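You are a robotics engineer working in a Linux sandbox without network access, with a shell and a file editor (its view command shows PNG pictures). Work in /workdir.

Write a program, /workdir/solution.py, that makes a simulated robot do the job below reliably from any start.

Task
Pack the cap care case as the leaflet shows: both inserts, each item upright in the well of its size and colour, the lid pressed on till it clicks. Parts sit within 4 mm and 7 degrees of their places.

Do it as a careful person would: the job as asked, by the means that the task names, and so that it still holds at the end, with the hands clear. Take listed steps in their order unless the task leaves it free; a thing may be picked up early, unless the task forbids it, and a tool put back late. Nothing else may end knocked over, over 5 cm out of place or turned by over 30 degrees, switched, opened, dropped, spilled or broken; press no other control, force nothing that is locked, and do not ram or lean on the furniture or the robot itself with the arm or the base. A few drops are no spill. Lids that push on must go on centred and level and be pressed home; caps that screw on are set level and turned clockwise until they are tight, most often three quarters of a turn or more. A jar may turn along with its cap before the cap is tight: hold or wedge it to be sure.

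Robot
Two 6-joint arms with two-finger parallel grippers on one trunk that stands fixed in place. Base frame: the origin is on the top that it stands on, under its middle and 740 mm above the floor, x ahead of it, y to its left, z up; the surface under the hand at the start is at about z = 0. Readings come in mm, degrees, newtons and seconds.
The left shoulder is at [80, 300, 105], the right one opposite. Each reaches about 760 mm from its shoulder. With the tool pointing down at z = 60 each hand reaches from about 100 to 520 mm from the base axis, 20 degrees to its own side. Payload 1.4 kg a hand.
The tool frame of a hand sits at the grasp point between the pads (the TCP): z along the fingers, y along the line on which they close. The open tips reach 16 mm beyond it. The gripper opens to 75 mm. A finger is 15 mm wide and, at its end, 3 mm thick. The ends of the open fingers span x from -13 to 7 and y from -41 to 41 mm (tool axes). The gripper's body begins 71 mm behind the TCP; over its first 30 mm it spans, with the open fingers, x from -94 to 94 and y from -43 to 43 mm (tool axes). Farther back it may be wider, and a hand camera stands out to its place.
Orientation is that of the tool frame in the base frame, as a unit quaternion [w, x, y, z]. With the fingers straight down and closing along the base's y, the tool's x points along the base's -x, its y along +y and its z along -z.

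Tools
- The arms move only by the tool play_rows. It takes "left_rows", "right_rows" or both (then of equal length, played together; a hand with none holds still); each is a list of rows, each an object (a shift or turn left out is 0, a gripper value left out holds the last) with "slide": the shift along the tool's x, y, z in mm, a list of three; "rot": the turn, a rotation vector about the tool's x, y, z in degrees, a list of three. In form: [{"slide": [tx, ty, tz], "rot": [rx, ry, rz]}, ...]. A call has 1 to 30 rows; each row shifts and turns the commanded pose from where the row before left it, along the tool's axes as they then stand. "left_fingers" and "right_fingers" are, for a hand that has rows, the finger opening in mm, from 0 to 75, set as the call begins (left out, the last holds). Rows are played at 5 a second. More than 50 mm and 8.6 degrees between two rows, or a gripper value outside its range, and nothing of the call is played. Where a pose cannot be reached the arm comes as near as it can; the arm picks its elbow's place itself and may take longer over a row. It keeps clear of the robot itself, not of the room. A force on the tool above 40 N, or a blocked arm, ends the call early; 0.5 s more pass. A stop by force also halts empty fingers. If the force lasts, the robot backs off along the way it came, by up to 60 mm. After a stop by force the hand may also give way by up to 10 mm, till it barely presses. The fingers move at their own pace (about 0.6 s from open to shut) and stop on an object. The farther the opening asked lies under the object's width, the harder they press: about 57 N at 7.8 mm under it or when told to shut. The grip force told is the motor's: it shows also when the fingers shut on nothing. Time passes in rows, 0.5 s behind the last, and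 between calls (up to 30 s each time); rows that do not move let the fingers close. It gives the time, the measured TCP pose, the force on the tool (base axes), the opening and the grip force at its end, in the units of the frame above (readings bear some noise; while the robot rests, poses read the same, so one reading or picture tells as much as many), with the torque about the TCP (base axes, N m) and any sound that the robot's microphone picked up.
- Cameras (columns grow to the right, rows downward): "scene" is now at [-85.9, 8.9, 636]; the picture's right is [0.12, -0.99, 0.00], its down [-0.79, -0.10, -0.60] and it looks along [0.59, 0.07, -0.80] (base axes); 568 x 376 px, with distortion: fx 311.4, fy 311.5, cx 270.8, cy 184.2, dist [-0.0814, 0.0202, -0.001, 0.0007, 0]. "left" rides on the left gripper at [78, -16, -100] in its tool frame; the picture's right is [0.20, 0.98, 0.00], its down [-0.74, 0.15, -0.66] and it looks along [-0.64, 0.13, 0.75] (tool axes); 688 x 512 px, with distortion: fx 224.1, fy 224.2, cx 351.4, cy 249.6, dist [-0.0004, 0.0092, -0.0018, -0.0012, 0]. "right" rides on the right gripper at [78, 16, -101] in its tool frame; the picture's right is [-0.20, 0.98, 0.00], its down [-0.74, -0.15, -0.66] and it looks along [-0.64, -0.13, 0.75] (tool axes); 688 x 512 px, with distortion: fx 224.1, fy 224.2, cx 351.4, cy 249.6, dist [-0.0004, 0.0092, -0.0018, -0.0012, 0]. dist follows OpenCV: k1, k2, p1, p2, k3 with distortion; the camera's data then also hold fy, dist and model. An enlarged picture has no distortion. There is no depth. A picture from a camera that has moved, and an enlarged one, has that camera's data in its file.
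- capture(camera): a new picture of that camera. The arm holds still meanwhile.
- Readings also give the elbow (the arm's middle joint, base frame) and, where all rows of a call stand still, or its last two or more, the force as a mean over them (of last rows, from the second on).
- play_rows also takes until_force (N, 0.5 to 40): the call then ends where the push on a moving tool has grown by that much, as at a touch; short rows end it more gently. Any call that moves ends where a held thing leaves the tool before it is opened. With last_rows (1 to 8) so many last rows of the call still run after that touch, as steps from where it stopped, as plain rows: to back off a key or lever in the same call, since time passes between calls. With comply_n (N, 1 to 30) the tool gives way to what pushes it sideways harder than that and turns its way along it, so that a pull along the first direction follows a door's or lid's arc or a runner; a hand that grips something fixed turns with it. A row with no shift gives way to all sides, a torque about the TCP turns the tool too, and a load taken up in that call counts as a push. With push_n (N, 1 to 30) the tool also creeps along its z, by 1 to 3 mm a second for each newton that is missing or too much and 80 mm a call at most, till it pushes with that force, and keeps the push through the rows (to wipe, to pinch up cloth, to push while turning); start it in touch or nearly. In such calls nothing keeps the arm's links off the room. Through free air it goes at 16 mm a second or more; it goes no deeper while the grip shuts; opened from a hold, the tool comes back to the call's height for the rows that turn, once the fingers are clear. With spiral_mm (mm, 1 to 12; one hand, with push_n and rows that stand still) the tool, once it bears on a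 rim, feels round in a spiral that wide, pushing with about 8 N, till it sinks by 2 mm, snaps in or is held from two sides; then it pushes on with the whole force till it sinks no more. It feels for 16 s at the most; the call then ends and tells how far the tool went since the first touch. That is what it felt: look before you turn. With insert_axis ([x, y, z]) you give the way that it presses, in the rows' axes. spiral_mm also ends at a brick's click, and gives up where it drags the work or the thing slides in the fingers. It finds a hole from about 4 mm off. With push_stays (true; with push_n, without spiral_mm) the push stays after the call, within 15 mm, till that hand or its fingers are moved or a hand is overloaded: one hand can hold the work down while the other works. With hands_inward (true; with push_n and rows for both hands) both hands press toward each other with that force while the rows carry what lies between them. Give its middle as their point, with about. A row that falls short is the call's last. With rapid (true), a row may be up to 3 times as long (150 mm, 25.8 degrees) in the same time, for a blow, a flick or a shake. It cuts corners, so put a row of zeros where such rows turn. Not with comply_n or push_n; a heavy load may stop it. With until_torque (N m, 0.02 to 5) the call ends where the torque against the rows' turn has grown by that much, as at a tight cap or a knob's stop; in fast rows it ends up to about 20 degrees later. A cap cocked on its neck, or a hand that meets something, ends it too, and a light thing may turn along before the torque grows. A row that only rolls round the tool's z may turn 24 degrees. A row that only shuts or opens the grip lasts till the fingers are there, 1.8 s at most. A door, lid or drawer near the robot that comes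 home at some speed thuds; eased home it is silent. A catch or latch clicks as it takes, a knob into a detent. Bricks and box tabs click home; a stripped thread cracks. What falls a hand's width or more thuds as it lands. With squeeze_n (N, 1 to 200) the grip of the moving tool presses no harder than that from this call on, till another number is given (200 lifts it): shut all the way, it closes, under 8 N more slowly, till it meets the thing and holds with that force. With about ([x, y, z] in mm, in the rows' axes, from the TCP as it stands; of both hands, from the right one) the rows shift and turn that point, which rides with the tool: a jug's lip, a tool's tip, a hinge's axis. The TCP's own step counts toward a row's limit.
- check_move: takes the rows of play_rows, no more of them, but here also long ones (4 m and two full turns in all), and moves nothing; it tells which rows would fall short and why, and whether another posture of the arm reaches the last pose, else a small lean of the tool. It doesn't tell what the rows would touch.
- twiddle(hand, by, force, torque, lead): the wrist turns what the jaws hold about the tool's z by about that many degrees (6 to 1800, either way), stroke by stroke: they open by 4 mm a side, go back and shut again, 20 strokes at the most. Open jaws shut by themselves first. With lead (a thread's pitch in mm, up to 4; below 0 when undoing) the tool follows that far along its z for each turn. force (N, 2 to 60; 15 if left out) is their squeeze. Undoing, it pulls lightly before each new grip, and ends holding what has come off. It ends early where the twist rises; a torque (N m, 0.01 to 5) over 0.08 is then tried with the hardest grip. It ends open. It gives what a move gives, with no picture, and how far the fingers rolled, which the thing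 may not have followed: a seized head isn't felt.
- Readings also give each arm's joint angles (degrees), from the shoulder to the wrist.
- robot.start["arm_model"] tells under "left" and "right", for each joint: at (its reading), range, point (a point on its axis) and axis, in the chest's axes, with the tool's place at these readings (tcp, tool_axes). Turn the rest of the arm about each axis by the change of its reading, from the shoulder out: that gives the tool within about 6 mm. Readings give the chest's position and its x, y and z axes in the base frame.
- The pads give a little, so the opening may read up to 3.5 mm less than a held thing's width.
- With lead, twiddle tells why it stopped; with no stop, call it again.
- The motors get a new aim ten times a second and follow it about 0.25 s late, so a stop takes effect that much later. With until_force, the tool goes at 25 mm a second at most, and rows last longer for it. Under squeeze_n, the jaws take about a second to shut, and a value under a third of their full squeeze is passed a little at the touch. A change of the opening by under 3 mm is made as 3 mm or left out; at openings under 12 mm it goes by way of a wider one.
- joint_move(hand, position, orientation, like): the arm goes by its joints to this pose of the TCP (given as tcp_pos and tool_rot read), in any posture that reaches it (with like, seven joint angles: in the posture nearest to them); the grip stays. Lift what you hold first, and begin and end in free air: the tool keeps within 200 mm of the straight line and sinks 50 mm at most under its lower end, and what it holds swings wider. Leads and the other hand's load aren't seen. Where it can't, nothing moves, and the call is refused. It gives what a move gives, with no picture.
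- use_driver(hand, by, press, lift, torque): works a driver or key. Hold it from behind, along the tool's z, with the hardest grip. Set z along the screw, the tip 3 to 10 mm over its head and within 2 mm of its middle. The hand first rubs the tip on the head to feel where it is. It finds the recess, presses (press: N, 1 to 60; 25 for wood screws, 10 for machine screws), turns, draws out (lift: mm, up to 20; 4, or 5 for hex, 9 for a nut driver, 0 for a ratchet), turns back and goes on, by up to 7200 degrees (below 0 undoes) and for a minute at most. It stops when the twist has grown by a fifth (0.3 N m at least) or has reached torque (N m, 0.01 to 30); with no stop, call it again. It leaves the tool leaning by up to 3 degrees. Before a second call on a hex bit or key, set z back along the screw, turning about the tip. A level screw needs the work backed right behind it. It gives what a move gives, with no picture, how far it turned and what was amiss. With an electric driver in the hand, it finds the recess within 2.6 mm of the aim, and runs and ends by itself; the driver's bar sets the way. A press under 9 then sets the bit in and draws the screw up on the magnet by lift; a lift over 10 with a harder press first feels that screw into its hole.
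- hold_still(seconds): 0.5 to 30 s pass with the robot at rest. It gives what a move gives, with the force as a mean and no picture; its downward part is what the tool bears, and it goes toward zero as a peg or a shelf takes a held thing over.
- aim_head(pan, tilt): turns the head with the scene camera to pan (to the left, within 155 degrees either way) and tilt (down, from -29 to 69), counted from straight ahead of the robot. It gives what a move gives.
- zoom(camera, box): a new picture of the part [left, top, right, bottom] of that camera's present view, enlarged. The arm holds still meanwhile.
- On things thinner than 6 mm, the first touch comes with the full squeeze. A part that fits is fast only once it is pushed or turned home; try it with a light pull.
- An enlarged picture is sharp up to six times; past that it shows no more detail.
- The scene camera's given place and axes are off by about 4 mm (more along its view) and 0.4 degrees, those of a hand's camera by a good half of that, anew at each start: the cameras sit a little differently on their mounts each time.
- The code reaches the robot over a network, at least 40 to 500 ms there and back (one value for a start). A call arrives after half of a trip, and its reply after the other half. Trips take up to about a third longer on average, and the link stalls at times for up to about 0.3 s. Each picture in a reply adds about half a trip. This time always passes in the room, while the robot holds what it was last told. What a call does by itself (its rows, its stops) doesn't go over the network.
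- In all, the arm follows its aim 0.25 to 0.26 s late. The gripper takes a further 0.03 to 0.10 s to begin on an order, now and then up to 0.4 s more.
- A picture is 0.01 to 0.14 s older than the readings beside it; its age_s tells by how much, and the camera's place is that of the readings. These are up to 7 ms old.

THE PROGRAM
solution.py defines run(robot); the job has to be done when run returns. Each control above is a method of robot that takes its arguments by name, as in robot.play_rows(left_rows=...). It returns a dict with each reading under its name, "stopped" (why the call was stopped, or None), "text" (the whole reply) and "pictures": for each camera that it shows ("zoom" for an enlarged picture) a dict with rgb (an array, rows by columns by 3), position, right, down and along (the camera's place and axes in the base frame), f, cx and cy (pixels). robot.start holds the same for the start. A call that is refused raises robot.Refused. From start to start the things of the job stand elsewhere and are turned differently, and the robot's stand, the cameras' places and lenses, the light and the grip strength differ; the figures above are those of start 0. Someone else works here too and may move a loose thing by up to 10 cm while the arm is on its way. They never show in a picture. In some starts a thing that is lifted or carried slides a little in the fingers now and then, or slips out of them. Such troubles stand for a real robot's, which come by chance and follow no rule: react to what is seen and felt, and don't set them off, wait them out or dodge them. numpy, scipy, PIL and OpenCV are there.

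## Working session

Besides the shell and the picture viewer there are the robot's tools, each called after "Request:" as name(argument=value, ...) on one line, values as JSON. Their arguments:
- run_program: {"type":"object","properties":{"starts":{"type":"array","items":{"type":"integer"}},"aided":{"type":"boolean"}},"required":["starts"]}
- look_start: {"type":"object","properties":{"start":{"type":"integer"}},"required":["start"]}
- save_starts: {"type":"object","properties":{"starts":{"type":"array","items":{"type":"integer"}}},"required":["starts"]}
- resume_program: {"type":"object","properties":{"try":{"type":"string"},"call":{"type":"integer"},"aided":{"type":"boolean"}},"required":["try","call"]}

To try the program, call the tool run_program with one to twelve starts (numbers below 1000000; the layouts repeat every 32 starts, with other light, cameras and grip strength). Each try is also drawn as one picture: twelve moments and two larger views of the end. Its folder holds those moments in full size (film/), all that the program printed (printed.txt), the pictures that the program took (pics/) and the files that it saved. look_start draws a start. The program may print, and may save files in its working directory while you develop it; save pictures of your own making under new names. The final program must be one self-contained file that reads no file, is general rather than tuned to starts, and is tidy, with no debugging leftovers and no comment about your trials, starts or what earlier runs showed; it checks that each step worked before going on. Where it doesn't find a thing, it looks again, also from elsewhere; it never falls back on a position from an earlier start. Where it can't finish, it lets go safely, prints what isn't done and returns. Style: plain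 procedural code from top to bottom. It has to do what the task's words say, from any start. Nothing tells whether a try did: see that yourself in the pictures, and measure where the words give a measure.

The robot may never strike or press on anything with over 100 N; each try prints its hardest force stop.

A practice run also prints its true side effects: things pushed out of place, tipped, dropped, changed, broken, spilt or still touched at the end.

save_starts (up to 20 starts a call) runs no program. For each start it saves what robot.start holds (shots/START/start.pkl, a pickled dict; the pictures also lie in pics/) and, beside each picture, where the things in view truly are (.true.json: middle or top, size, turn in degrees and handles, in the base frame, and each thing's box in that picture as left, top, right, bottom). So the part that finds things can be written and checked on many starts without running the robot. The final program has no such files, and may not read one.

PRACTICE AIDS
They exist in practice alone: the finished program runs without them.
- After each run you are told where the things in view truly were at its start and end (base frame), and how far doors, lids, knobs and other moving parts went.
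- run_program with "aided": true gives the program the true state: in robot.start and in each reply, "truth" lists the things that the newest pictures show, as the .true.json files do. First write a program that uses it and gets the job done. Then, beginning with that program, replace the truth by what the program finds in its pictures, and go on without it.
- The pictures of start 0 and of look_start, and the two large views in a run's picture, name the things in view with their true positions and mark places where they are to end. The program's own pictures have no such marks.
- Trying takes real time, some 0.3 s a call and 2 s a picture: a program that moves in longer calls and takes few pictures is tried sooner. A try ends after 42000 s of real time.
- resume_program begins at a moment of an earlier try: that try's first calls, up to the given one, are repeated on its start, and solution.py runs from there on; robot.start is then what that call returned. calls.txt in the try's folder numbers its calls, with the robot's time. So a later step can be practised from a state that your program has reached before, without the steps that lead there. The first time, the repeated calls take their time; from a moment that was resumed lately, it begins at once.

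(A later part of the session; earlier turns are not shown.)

View /workdir/pics/sheet0.png

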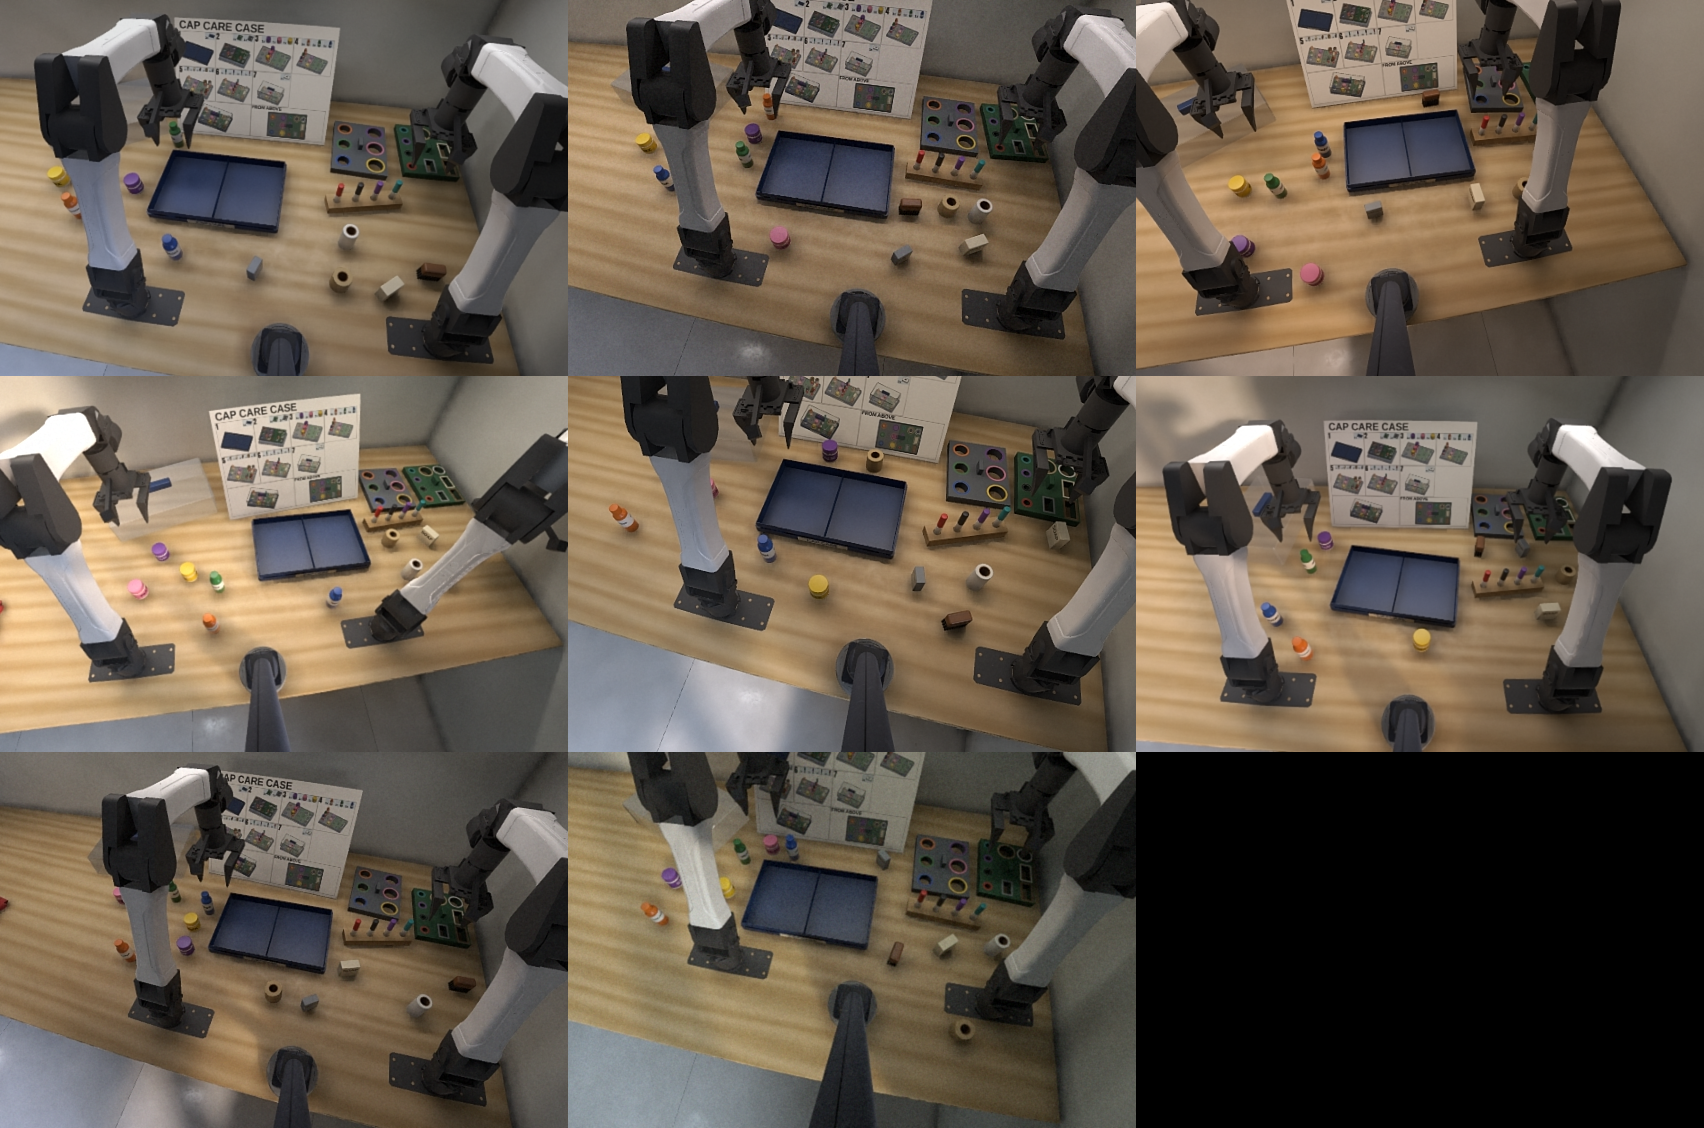

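View /workdir/pics/sheet1.png

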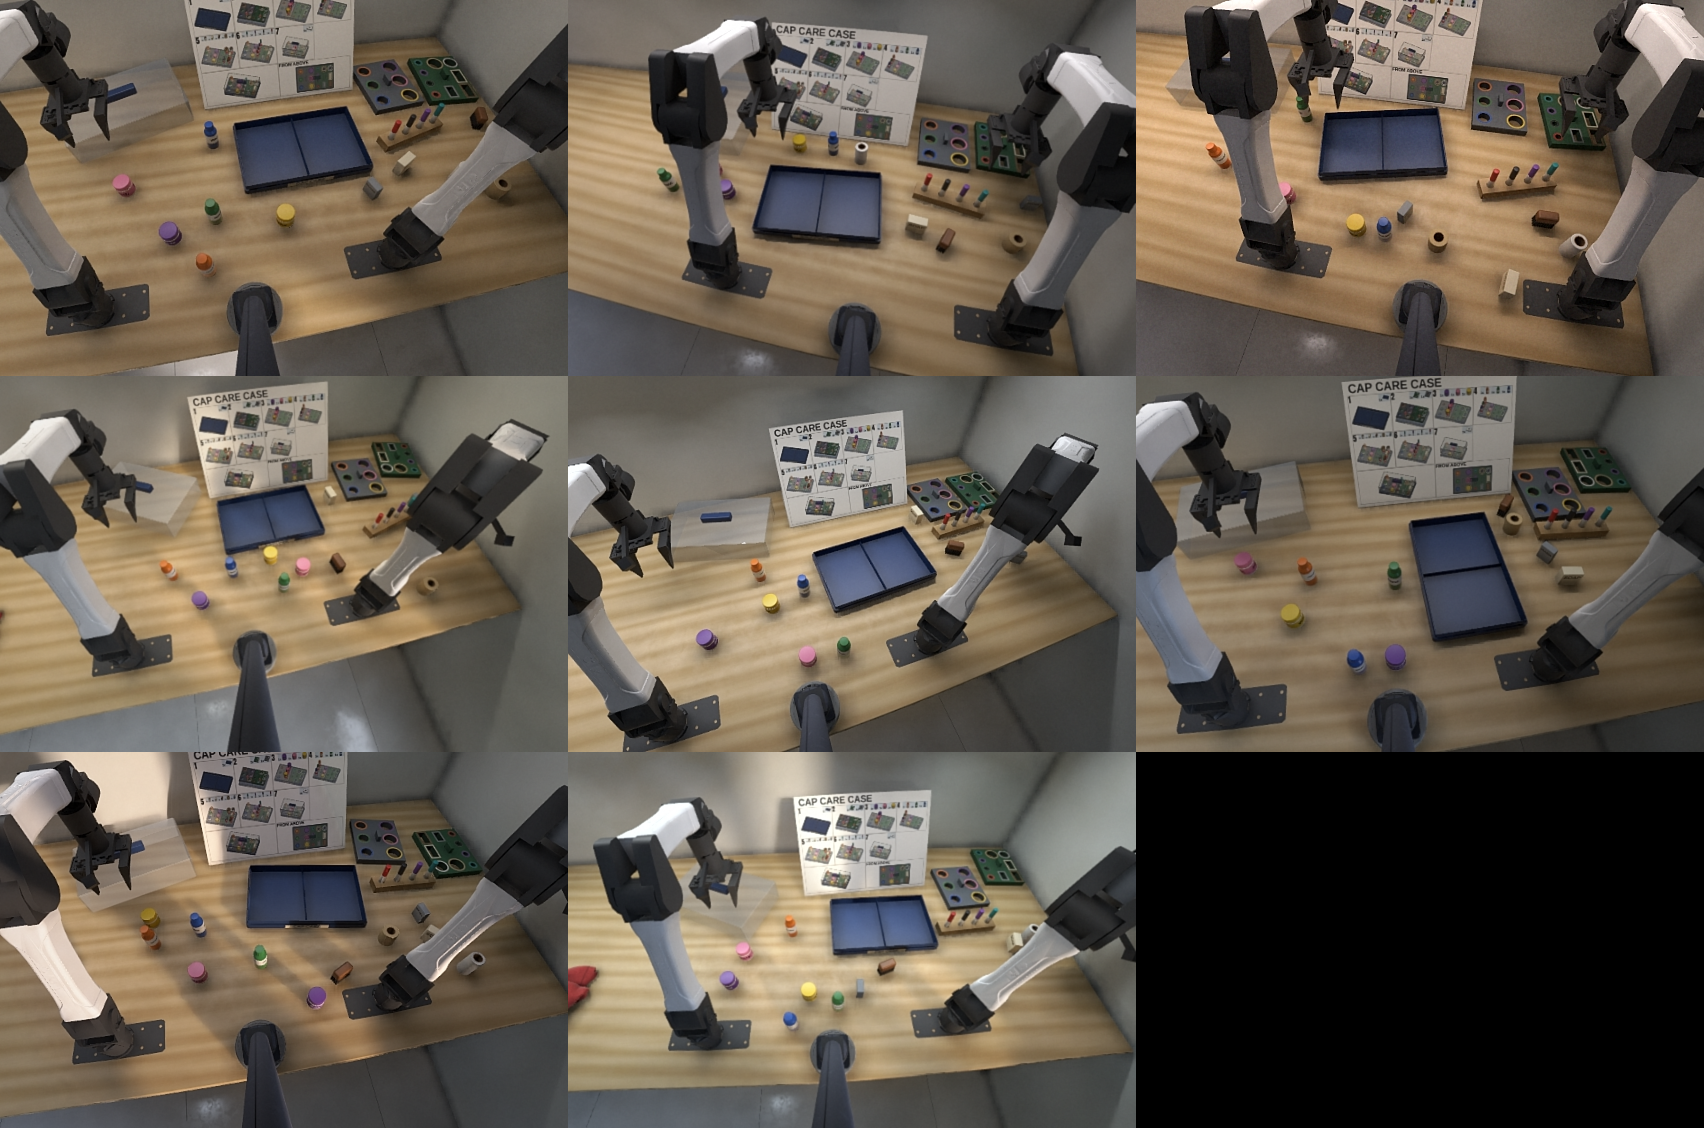

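View /workdir/pics/sheet3.png

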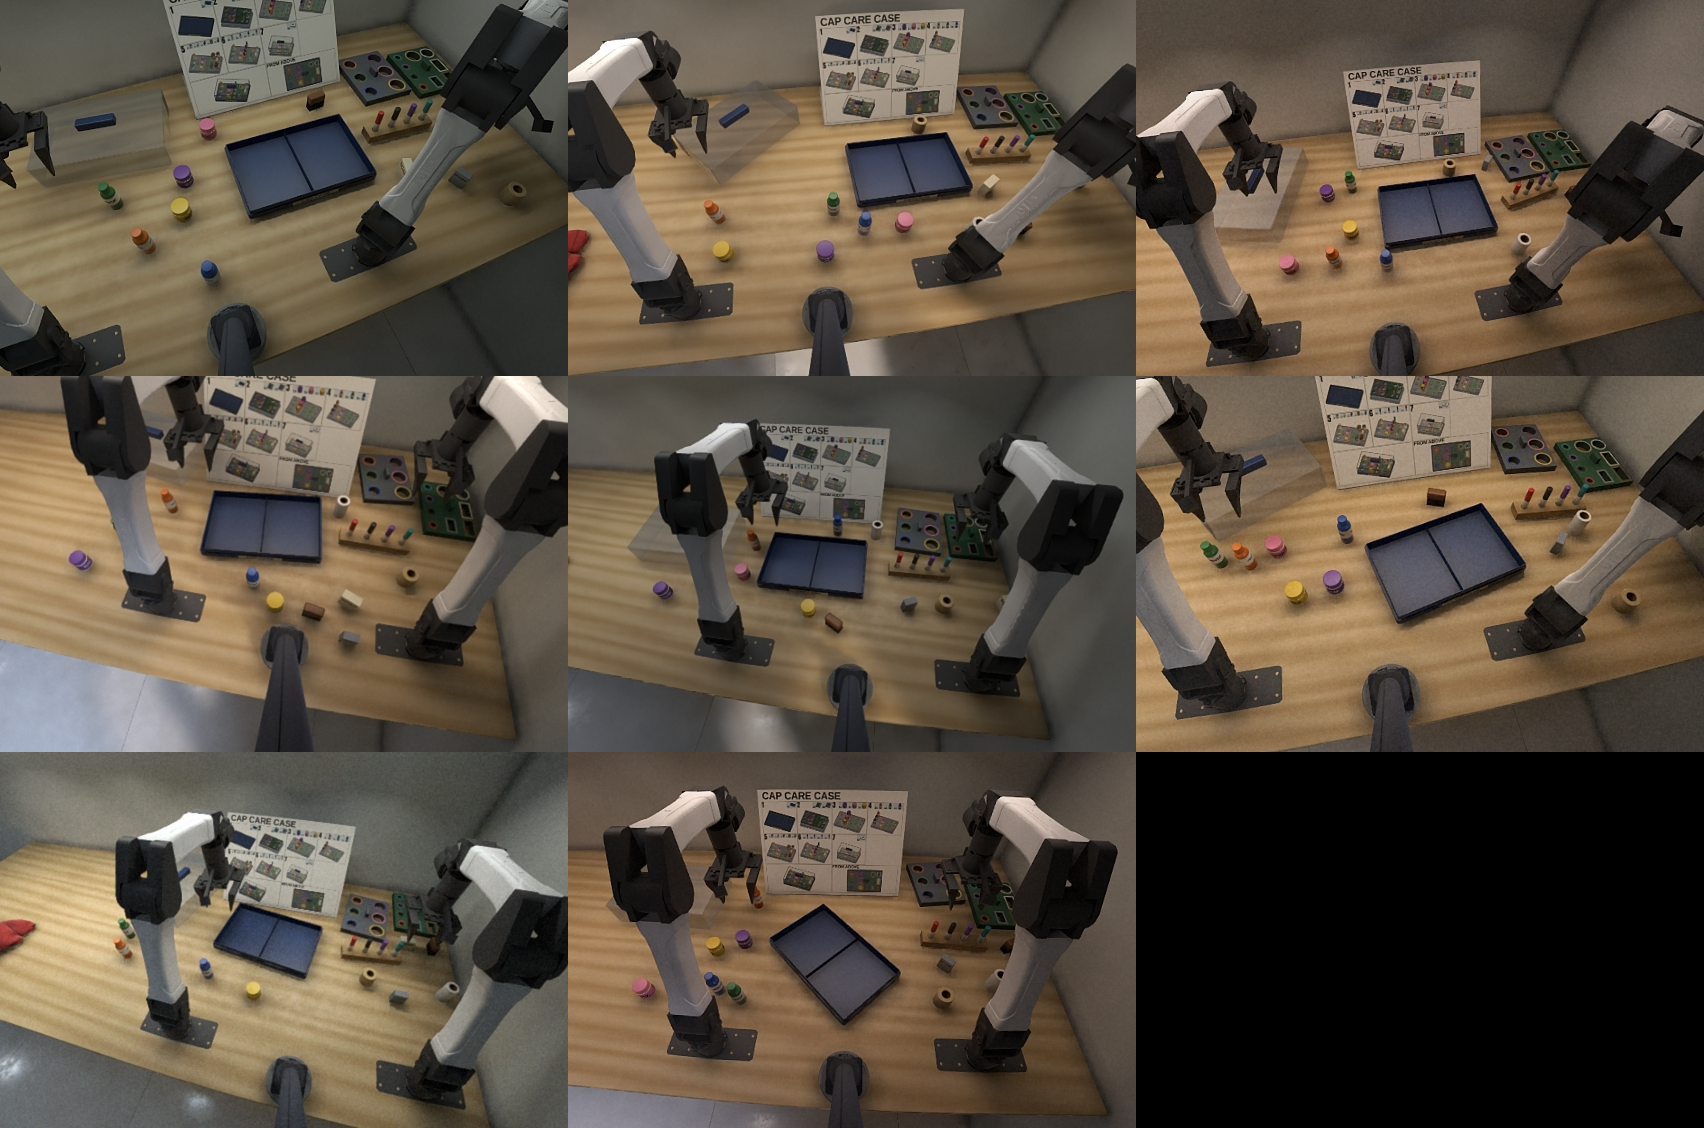

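```bash
cd /workdir; cat > solution.py <<'E'
import numpy as np
def run(robot):
    s=robot.start
    print([t['name'] for t in s.get('truth',[])] if isinstance(s.get('truth'),list) else s.get('truth'))
    # leaflet in start 25
    for box in ([245,5,400,130],[245,20,325,70],[320,15,400,65],[245,55,325,100],[290,50,370,95],[255,85,325,130],[325,80,395,125],[385,70,500,140],[100,75,240,190],[265,120,415,215],[390,125,480,200],[130,190,350,270]):
        r=robot.zoom(camera='scene',box=box)
        p=r['pictures']['zoom']
        print(box,{k:(v if k!='rgb' else v.shape) for k,v in p.items()}, r['time_s'])
        print([t['name'] for t in r.get('truth',[])])
    print(r['text'])
    print(r.keys())
E
```

```text
(no output)
```

Request:
run_program(starts=[25], aided=true)

```text
start 25: the program crashed; ended at 0 s after 1 calls; force stops 0; side effects: none; picture: runs/004_start25/film.png
truly, at the start (base frame, mm): care case middle [343.0, -254.0, 16.0], turned -89.0 degrees; grey insert middle [558.0, -587.0, 21.0], turned -92.0 degrees; wash bottle middle [181.0, -106.0, 39.0], turned 156.0 degrees; rinse bottle middle [242.0, -41.0, 39.0], turned -122.0 degrees; proofer bottle middle [257.0, 245.0, 39.0], turned -140.0 degrees; wax jar middle [158.0, 219.0, 22.0], turned -97.0 degrees; paste jar middle [177.0, -201.0, 22.0], turned 132.0 degrees; balm jar middle [131.0, -9.0, 22.0], turned -122.0 degrees; green insert middle [510.0, -750.0, 21.0], turned -90.0 degrees; red fabric pen middle [360.0, -468.0, 44.0], turned -94.0 degrees; black fabric pen middle [357.0, -513.0, 44.0], turned -94.0 degrees; purple fabric pen middle [355.0, -558.0, 44.0], turned -94.0 degrees; teal fabric pen middle [352.0, -603.0, 44.0], turned -94.0 degrees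; suede eraser middle [229.0, -715.0, 22.0], turned -13.0 degrees; sweatband tape middle [490.0, -333.0, 21.0], turned -165.0 degrees; felt brush middle [128.0, -477.0, 22.0], turned -15.0 degrees
truly, at the end (base frame, mm): care case middle [343.0, -254.0, 16.0], turned -89.0 degrees; grey insert middle [558.0, -587.0, 21.0], turned -92.0 degrees; wash bottle middle [181.0, -106.0, 39.0], turned 156.0 degrees; rinse bottle middle [242.0, -41.0, 39.0], turned -122.0 degrees; proofer bottle middle [257.0, 245.0, 39.0], turned -140.0 degrees; wax jar middle [158.0, 219.0, 22.0], turned -97.0 degrees; paste jar middle [177.0, -201.0, 22.0], turned 132.0 degrees; balm jar middle [131.0, -9.0, 22.0], turned -122.0 degrees; green insert middle [510.0, -750.0, 21.0], turned -90.0 degrees; red fabric pen middle [360.0, -468.0, 44.0], turned -94.0 degrees; black fabric pen middle [357.0, -513.0, 44.0], turned -94.0 degrees; purple fabric pen middle [355.0, -558.0, 44.0], turned -94.0 degrees; teal fabric pen middle [352.0, -603.0, 44.0], turned -94.0 degrees; suede eraser middle [229.0, -715.0, 22.0], turned -13.0 degrees; sweatband tape middle [490.0, -333.0, 21.0], turned -165.0 degrees; felt brush middle [128.0, -477.0, 22.0], turned -15.0 degrees
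['care case', 'grey insert', 'wash bottle', 'rinse bottle', 'proofer bottle', 'wax jar', 'paste jar', 'balm jar', 'green insert', 'red fabric pen', 'black fabric pen', 'purple fabric pen', 'teal fabric pen', 'suede eraser', 'sweatband tape', 'felt brush']
Traceback (most recent call last):
  File "solution.py", line 9, in run
    print(box,{k:(v if k!='rgb' else v.shape) for k,v in p.items()}, r['time_s'])
                                                                     ~^^^^^^^^^^
KeyError: 'time_s'
```

```bash
cd /workdir; sed -i "s/, r\['time_s'\])/)/" solution.py; ls -R runs/004_start25
```

```text
runs/004_start25:
calls.txt
film
film.png
pics
printed.txt
solution.py

runs/004_start25/film:
00_0s.png
01_0s.png
02_0s.png
03_0s.png
04_0s.png
05_0s.png
06_0s.png
07_0s.png
08_0s.png
09_0s.png
10_0s.png
11_0s.png

runs/004_start25/pics:
000_left.json
000_left.png
000_right.json
000_right.png
000_scene.json
000_scene.png
001_zoom.json
001_zoom.png
```

Request:
run_program(starts=[25], aided=true)

```text
start 25: the program ran to its end; ended at 5 s after 12 calls; force stops 0; side effects: none; picture: runs/005_start25/film.png
truly, at the start (base frame, mm): care case middle [343.0, -254.0, 16.0], turned -89.0 degrees; grey insert middle [558.0, -587.0, 21.0], turned -92.0 degrees; wash bottle middle [181.0, -106.0, 39.0], turned 156.0 degrees; rinse bottle middle [242.0, -41.0, 39.0], turned -122.0 degrees; proofer bottle middle [257.0, 245.0, 39.0], turned -140.0 degrees; wax jar middle [158.0, 219.0, 22.0], turned -97.0 degrees; paste jar middle [177.0, -201.0, 22.0], turned 132.0 degrees; balm jar middle [131.0, -9.0, 22.0], turned -122.0 degrees; green insert middle [510.0, -750.0, 21.0], turned -90.0 degrees; red fabric pen middle [360.0, -468.0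, 44.0], turned -94.0 degrees; black fabric pen middle [357.0, -513.0, 44.0], turned -94.0 degrees; purple fabric pen middle [355.0, -558.0, 44.0], turned -94.0 degrees; teal fabric pen middle [352.0, -603.0, 44.0], turned -94.0 degrees; suede eraser middle [229.0, -715.0, 22.0], turned -13.0 degrees; sweatband tape middle [490.0, -333.0, 21.0], turned -165.0 degrees; felt brush middle [128.0, -477.0, 22.0], turned -15.0 degrees
truly, at the end (base frame, mm): care case middle [343.0, -254.0, 16.0], turned -89.0 degrees; grey insert middle [558.0, -587.0, 21.0], turned -92.0 degrees; wash bottle middle [181.0, -106.0, 39.0], turned 156.0 degrees; rinse bottle middle [242.0, -41.0, 39.0], turned -122.0 degrees; proofer bottle middle [257.0, 245.0, 39.0], turned -140.0 degrees; wax jar middle [158.0, 219.0, 22.0], turned -97.0 degrees; paste jar middle [177.0, -201.0, 22.0], turned 132.0 degrees; balm jar middle [131.0, -9.0, 22.0], turned -122.0 degrees; green insert middle [510.0, -750.0, 21.0], turned -90.0 degrees; red fabric pen middle [360.0, -468.0, 44.0], turned -94.0 degrees; black fabric pen middle [357.0, -513.0, 44.0], turned -94.0 degrees; purple fabric pen middle [355.0, -558.0, 44.0], turned -94.0 degrees; teal fabric pen middle [352.0, -603.0, 44.0], turned -94.0 degrees; suede eraser middle [229.0, -715.0, 22.0], turned -13.0 degrees; sweatband tape middle [490.0, -333.0, 21.0], turned -165.0 degrees; felt brush middle [128.0, -477.0, 22.0], turned -15.0 degrees
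ert', 'wash bottle', 'rinse bottle', 'proofer bottle', 'wax jar', 'paste jar', 'balm jar', 'green insert', 'red fabric pen', 'black fabric pen', 'purple fabric pen', 'teal fabric pen', 'suede eraser', 'sweatband tape', 'felt brush']
[100, 75, 240, 190] {'position': array([-89.6,  -9.9, 631.6]), 'right': array([-0.1391, -0.9903,  0.    ]), 'down': array([-0.8268,  0.1161, -0.5504]), 'along': array([ 0.5451, -0.0766, -0.8349]), 'f': 894.0, 'cx': 612.3, 'cy': 357.3, 'age_s': 0.033, 'rgb': (377, 568, 3)}
['care case', 'grey insert', 'wash bottle', 'rinse bottle', 'proofer bottle', 'wax jar', 'paste jar', 'balm jar', 'green insert', 'red fabric pen', 'black fabric pen', 'purple fabric pen', 'teal fabric pen', 'suede eraser', 'sweatband tape', 'felt brush']
[265, 120, 415, 215] {'position': array([-89.6,  -9.9, 631.6]), 'right': array([-0.1391, -0.9903,  0.    ]), 'down': array([-0.8268,  0.1161, -0.5504]), 'along': array([ 0.5451, -0.0766, -0.8349]), 'f': 1051.8, 'cx': 21.4, 'cy': 251.4, 'age_s': 0.047, 'rgb': (377, 568, 3)}
['care case', 'grey insert', 'wash bottle', 'rinse bottle', 'proofer bottle', 'wax jar', 'paste jar', 'balm jar', 'green insert', 'red fabric pen', 'black fabric pen', 'purple fabric pen', 'teal fabric pen', 'suede eraser', 'sweatband tape', 'felt brush']
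[390, 125, 480, 200] {'position': array([-89.6,  -9.9, 631.6]), 'right': array([-0.1391, -0.9903,  0.    ]), 'down': array([-0.8268,  0.1161, -0.5504]), 'along': array([ 0.5451, -0.0766, -0.8349]), 'f': 1365.4, 'cx': -531.5, 'cy': 296.4, 'age_s': 0.031, 'rgb': (377, 568, 3)}
['care case', 'grey insert', 'wash bottle', 'rinse bottle', 'proofer bottle', 'wax jar', 'paste jar', 'balm jar', 'green insert', 'red fabric pen', 'black fabric pen', 'purple fabric pen', 'teal fabric pen', 'suede eraser', 'sweatband tape', 'felt brush']
[130, 190, 350, 270] {'position': array([-89.6,  -9.9, 631.6]), 'right': array([-0.1391, -0.9903,  0.    ]), 'down': array([-0.8268,  0.1161, -0.5504]), 'along': array([ 0.5451, -0.0766, -0.8349]), 'f': 716.0, 'cx': 365.4, 'cy': 69.4, 'age_s': 0.048, 'rgb': (377, 568, 3)}
['care case', 'grey insert', 'wash bottle', 'rinse bottle', 'proofer bottle', 'wax jar', 'paste jar', 'balm jar', 'green insert', 'red fabric pen', 'black fabric pen', 'purple fabric pen', 'teal fabric pen', 'suede eraser', 'sweatband tape', 'felt brush']
2.52 times; it has an f, cx and cy of its own
dict_keys(['stopped', 'text', '2.52 times; it has an f, cx and cy of its own', 'truth', 'pictures'])
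```

```bash
cd /workdir; cat > mont.py <<'E'
import sys
from PIL import Image, ImageDraw
def mont(files,out,cols=3,scale=1.0,label=True):
    ims=[Image.open(f).convert('RGB') for f in files]
    w=int(max(i.size[0] for i in ims)*scale);h=int(max(i.size[1] for i in ims)*scale)
    rows=(len(ims)+cols-1)//cols
    W=Image.new('RGB',(w*min(cols,len(ims)),h*rows))
    for k,(im,f) in enumerate(zip(ims,files)):
        im=im.resize((int(im.size[0]*scale),int(im.size[1]*scale)),Image.LANCZOS)
        if label: ImageDraw.Draw(im).text((3,3),'/'.join(f.split('/')[-3:]),fill=(255,0,0))
        W.paste(im,((k%cols)*w,(k//cols)*h))
    W.save(out)
if __name__=='__main__':
    mont(sys.argv[4:],sys.argv[1],int(sys.argv[2]),float(sys.argv[3]))
E
python3 mont.py pics/m.png 3 1 runs/005_start25/pics/00[1-6]_zoom.png; python3 mont.py pics/m2.png 3 1 runs/005_start25/pics/00[7-9]_zoom.png runs/005_start25/pics/01*_zoom.png
```

```text
(no output)
```

View /workdir/pics/m.png

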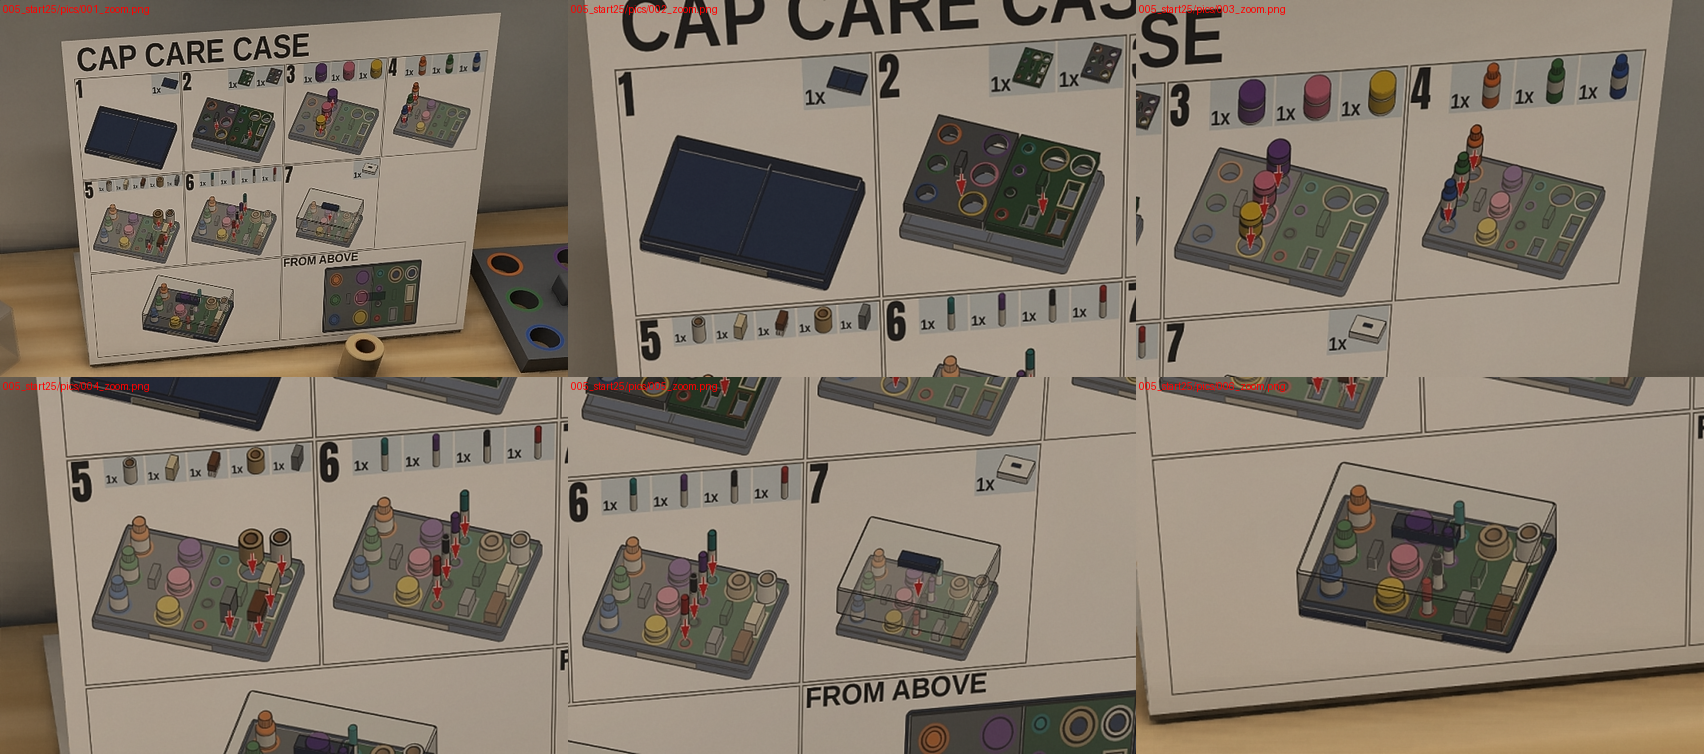

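View /workdir/pics/m2.png

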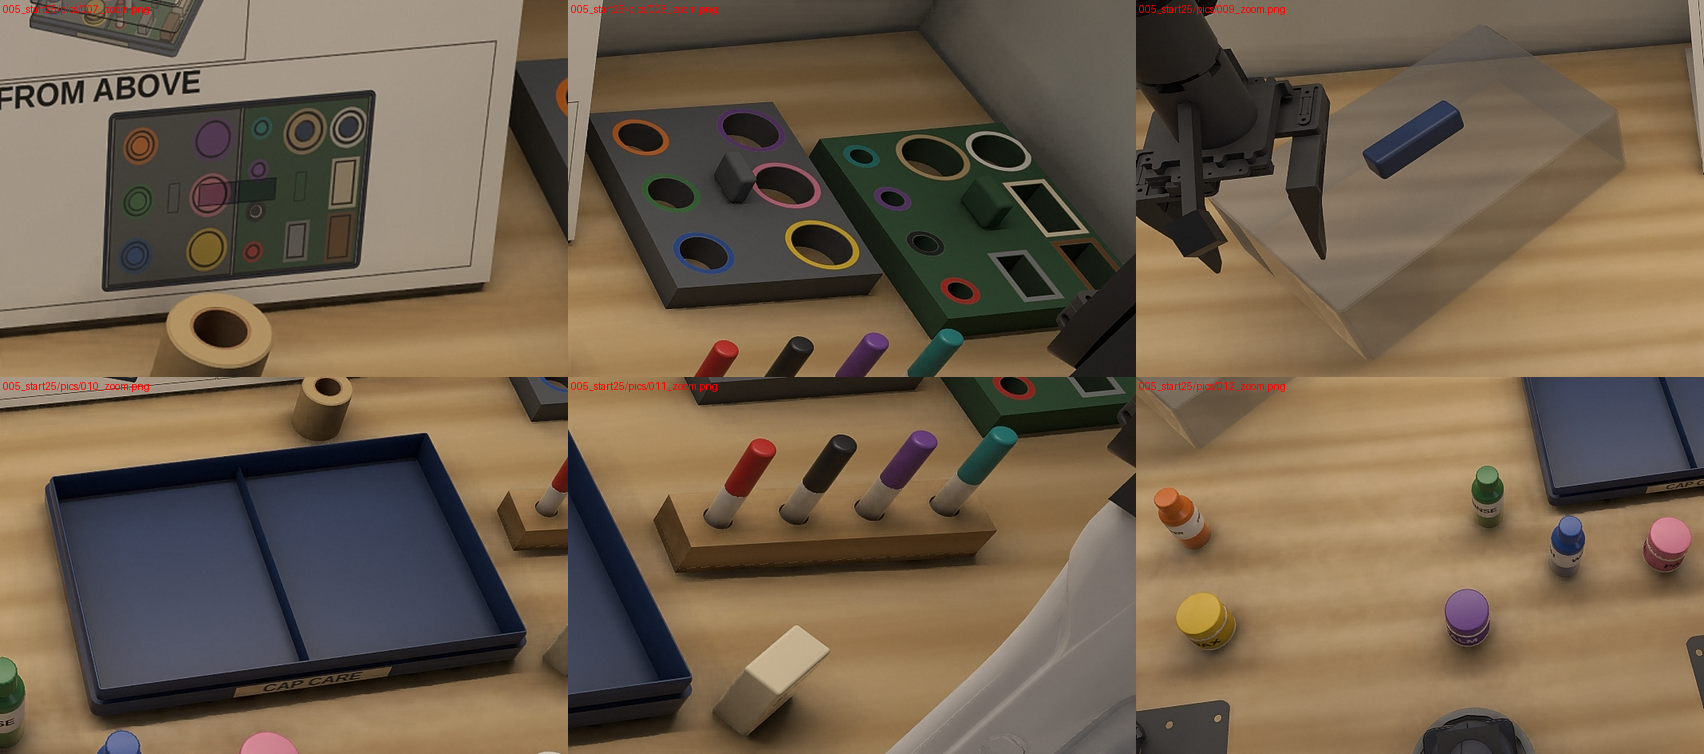

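View /workdir/runs/005_start25/film.png

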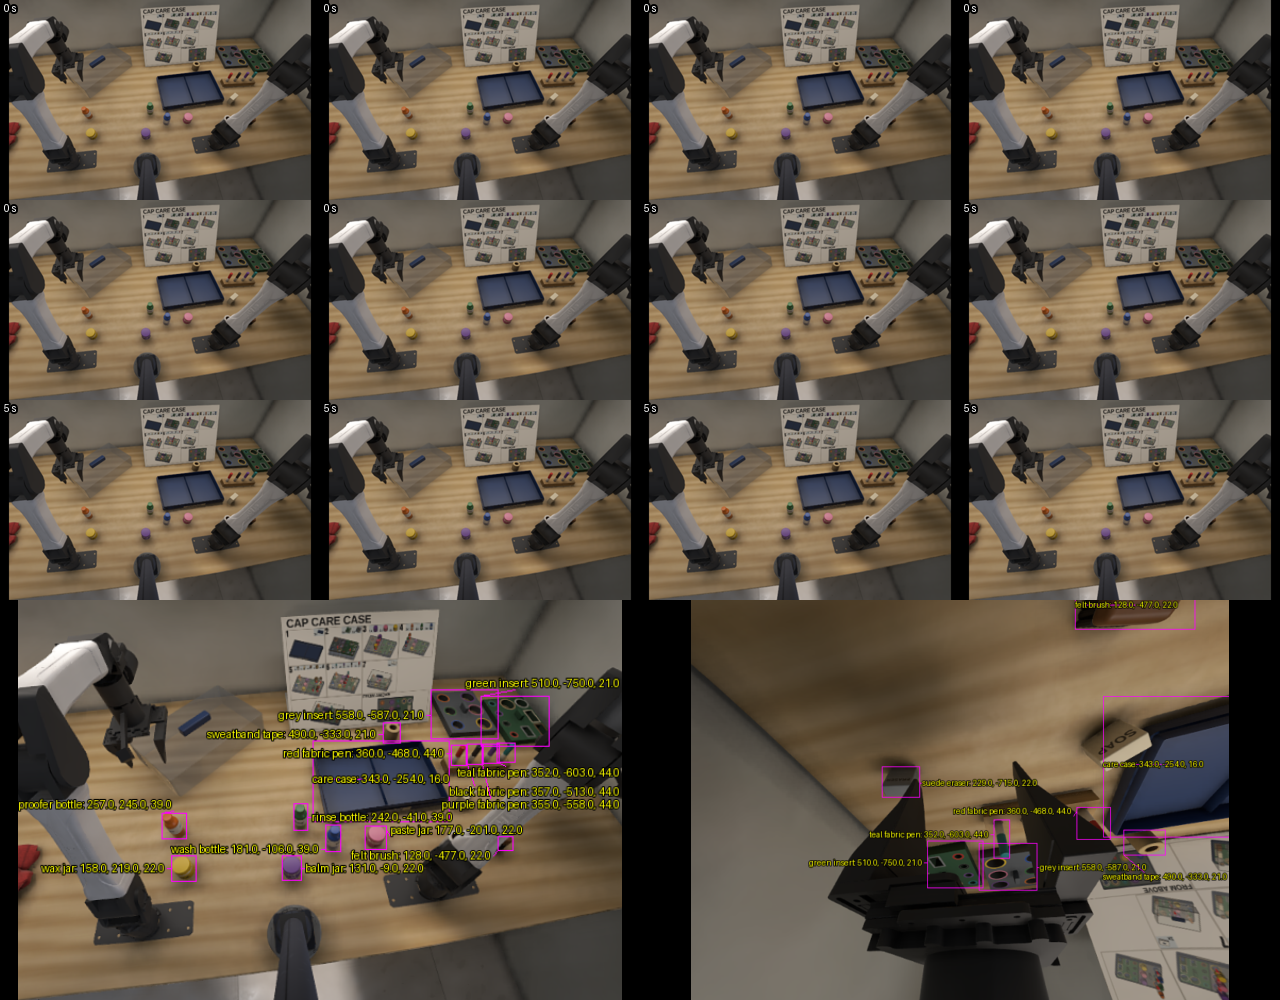

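```bash
cd /workdir
python3 - <<'E'
import json,collections,numpy as np,pickle
T=collections.defaultdict(dict)
for s in range(32):
    for t in json.load(open(f'shots/{s}/pics/000_scene.true.json'))['things']: T[s][t['name']]=t
L=np.array([60,300]);R=np.array([60,-300])
def d(p): return f"{np.linalg.norm(p[:2]-L):.0f}/{np.linalg.norm(p[:2]-R):.0f}"
for s in range(32):
    c=T[s]['care case'];a=np.radians(c['yaw']);ex=np.array([np.cos(a),np.sin(a)]);p=np.array(c['centre'][:2])
    o=f"{s:2d} yaw {c['yaw']:4.0f} greybay {d(p-75*ex)} greenbay {d(p+75*ex)} | grey {d(np.array(T[s]['grey insert']['centre']))} green {d(np.array(T[s]['green insert']['centre']))} | pens {d(np.array(T[s]['red fabric pen']['centre']))} | "
    o+=' '.join(f"{n[:2]}{d(np.array(t['centre']))}" for n,t in T[s].items() if 'pen' not in n and 'insert' not in n and 'case' not in n and (min(np.linalg.norm(np.array(t['centre'][:2])-L),np.linalg.norm(np.array(t['centre'][:2])-R))>430 or min(np.linalg.norm(np.array(t['centre'][:2])-L),np.linalg.norm(np.array(t['centre'][:2])-R))<180))
    print(o)
for s in [0,3,11]:
    m=pickle.load(open(f'shots/{s}/start.pkl','rb'))['arm_model']['right']
    P=np.array(m['point']);print(m['at'],np.linalg.norm(P[3]-P[1]),np.linalg.norm(P[4]-P[3]),np.linalg.norm(P[5]-P[4]))
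    A=np.array(m['tool_axes']);print((P-m['tcp'])@A.T, np.array(m['axis'])@A.T)
E
```

```text
 0 yaw  -91 greybay 293/628 greenbay 346/498 | grey 663/492 green 812/490 | pens 489/346 | wa124/555 ri434/768 fe611/128 st512/125
 1 yaw  -90 greybay 280/558 greenbay 364/431 | grey 666/486 green 804/480 | pens 493/366 | pa135/488
 2 yaw  -92 greybay 424/407 greenbay 541/314 | grey 816/470 green 962/515 | pens 652/292 | pa148/452 ba89/607 sw643/124 fe651/453
 3 yaw  -90 greybay 476/337 greenbay 606/273 | grey 895/483 green 1051/570 | pens 746/320 | wa499/136 pa179/622
 4 yaw  -90 greybay 288/584 greenbay 362/457 | grey 661/474 green 790/459 | pens 469/328 | wa135/556 ba441/648 sw479/565 fe458/162
 5 yaw  -97 greybay 337/494 greenbay 428/367 | grey 777/537 green 913/551 | pens 547/285 | wa157/645 pr102/539
 6 yaw  -89 greybay 299/570 greenbay 380/447 | grey 671/519 green 779/449 | pens 501/375 | ba174/652
 7 yaw  -90 greybay 195/544 greenbay 293/405 | grey 590/372 green 747/371 | pens 466/276 | su458/434 sw535/98
 8 yaw  -89 greybay 495/360 greenbay 623/304 | grey 901/501 green 1057/583 | pens 751/293 | wa442/491 su620/148 fe1011/473
 9 yaw  -84 greybay 233/552 greenbay 333/427 | grey 687/510 green 825/514 | pens 520/354 | wa433/596
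10 yaw  103 greybay 400/505 greenbay 309/605 | grey 668/530 green 800/487 | pens 479/294 | wa165/464 pa134/650 fe568/176
11 yaw  -88 greybay 478/419 greenbay 598/353 | grey 887/474 green 1084/624 | pens 758/254 | fe585/130
12 yaw   93 greybay 678/253 greenbay 538/271 | grey 992/534 green 1147/640 | pens 873/375 | sw750/165
13 yaw    1 greybay 510/197 greenbay 572/331 | grey 896/483 green 1097/641 | pens 787/341 | 
14 yaw  -99 greybay 513/377 greenbay 624/301 | grey 892/507 green 1035/537 | pens 763/327 | ba436/166 sw667/155 fe512/116
15 yaw  -90 greybay 497/371 greenbay 622/312 | grey 891/481 green 1103/657 | pens 719/285 | ba138/582 sw731/146
16 yaw  -90 greybay 288/584 greenbay 362/457 | grey 671/538 green 839/554 | pens 458/288 | pr440/640 ba161/665 su607/117 sw178/439
17 yaw  -90 greybay 473/349 greenbay 602/283 | grey 919/515 green 1060/585 | pens 768/278 | wa636/447 wa456/501 pa127/570
18 yaw  -94 greybay 280/575 greenbay 350/441 | grey 721/556 green 791/453 | pens 477/300 | wa465/587 pa166/765
19 yaw  157 greybay 373/411 greenbay 245/400 | grey 742/467 green 867/454 | pens 578/325 | ri175/676 pr448/678 ba102/608 su511/528
20 yaw  -92 greybay 487/321 greenbay 617/257 | grey 891/471 green 1037/555 | pens 773/288 | wa153/483 ba451/483
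21 yaw  -85 greybay 565/277 greenbay 706/277 | grey 1004/562 green 1154/656 | pens 868/347 | pa498/431 ba585/479 sw811/437 fe777/178
22 yaw  -91 greybay 441/341 greenbay 570/259 | grey 910/499 green 1051/570 | pens 737/321 | wa541/490 wa432/515
23 yaw    8 greybay 317/340 greenbay 388/436 | grey 730/451 green 891/502 | pens 567/314 | pr155/657 ba130/543
24 yaw  -91 greybay 536/279 greenbay 671/248 | grey 983/530 green 1118/609 | pens 809/312 | pa559/471
25 yaw  -89 greybay 556/307 greenbay 690/286 | grey 1017/575 green 1142/636 | pens 825/344 | wa127/528 pa514/153 su1029/448 sw765/431
26 yaw  -90 greybay 473/349 greenbay 602/283 | grey 896/474 green 1051/570 | pens 742/282 | ri456/540 pa177/556
27 yaw  -85 greybay 272/533 greenbay 374/414 | grey 713/488 green 806/408 | pens 492/307 | su436/165 sw592/158
28 yaw  -90 greybay 288/584 greenbay 362/457 | grey 660/469 green 791/453 | pens 496/347 | wa467/569
29 yaw  -77 greybay 432/282 greenbay 579/230 | grey 935/554 green 1044/555 | pens 753/316 | 
30 yaw   81 greybay 399/485 greenbay 356/617 | grey 689/519 green 853/559 | pens 535/380 | wa163/603
31 yaw   44 greybay 358/339 greenbay 353/486 | grey 786/536 green 875/474 | pens 607/314 | wa129/632 ri114/569 sw546/144
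[0.38, 26.42, 0.0, 73.22, 82.11, 89.75, 0.25] 264.0814079029419 252.15620158941164 83.94265900005789
[[ 3.3580035e+02 -2.6623200e+00  6.6926380e+01]
 [ 3.1706554e+02 -2.3305400e+00  2.5433650e+01]
 [ 3.1706554e+02 -2.3305400e+00  2.5433650e+01]
 [ 2.0688330e+02 -8.7224000e-01 -2.1455248e+02]
 [-4.3939020e+01  4.0078000e-01 -2.4035751e+02]
 [-8.3529450e+01  2.1034000e-01 -1.6633940e+02]
 [-4.3996400e+01  4.8320000e-02 -1.3101044e+02]] [[ 3.0700000e-02  4.2000000e-03 -9.9950000e-01]
 [ 4.3967000e-03  1.0000132e+00  4.3026200e-03]
 [ 0.0000000e+00  0.0000000e+00  0.0000000e+00]
 [ 4.3967000e-03  1.0000132e+00  4.3026200e-03]
 [ 4.3967000e-03  1.0000132e+00  4.3026200e-03]
 [ 9.9995419e-01 -4.4724800e-03  7.2890000e-05]
 [-9.0200000e-06 -3.6500000e-05  9.9995955e-01]]
[-62.18, 21.2, 0.0, 80.63, 77.57, 90.44, -62.09] 264.0417580611067 252.25187809013434 83.89135831538313
[[ 1.2805200e+02  3.2825942e+02  5.1453820e+01]
 [ 1.1869962e+02  3.1005365e+02  1.0765670e+01]
 [ 1.1869962e+02  3.1005365e+02  1.0765670e+01]
 [ 7.4523920e+01  2.2258638e+02 -2.3441839e+02]
 [-4.3439030e+01 -3.0020000e-01 -2.4029834e+02]
 [-6.2439390e+01 -3.4922600e+01 -1.6628762e+02]
 [-4.3948570e+01 -5.4000000e-04 -1.3099579e+02]] [[ 1.9000000e-03 -1.2800000e-02 -9.9990000e-01]
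 [-8.8360661e-01  4.6815681e-01 -7.7425600e-03]
 [ 0.0000000e+00  0.0000000e+00  0.0000000e+00]
 [-8.8360661e-01  4.6815681e-01 -7.7425600e-03]
 [-8.8360661e-01  4.6815681e-01 -7.7425600e-03]
 [ 4.6808372e-01  8.8365146e-01  1.1840000e-05]
 [ 7.8430000e-05 -3.4000000e-06  9.9996785e-01]]
[-58.75, 1.35, 0.0, 103.07, 75.16, 90.58, -58.51] 264.07258471867164 252.24309703141535 83.884861566316
[[ 1.0064193e+02  2.4046825e+02  5.9611030e+01]
 [ 9.0360630e+01  2.2294329e+02  1.8861850e+01]
 [ 9.0360630e+01  2.2294329e+02  1.8861850e+01]
 [ 8.8378640e+01  2.1462126e+02 -2.4506616e+02]
 [-4.3462070e+01 -3.7405000e-01 -2.4031537e+02]
 [-6.4655950e+01 -3.3736130e+01 -1.6632765e+02]
 [-4.4079650e+01 -1.6590000e-02 -1.3101643e+02]] [[ 4.7000000e-03 -1.1500000e-02 -9.9990000e-01]
 [-8.5266916e-01  5.2233870e-01 -1.0069720e-02]
 [ 0.0000000e+00  0.0000000e+00  0.0000000e+00]
 [-8.5266916e-01  5.2233870e-01 -1.0069720e-02]
 [-8.5266916e-01  5.2233870e-01 -1.0069720e-02]
 [ 5.2244176e-01  8.5271950e-01 -4.1840000e-05]
 [ 5.1020000e-05 -2.0160000e-05  9.9995530e-01]]
```

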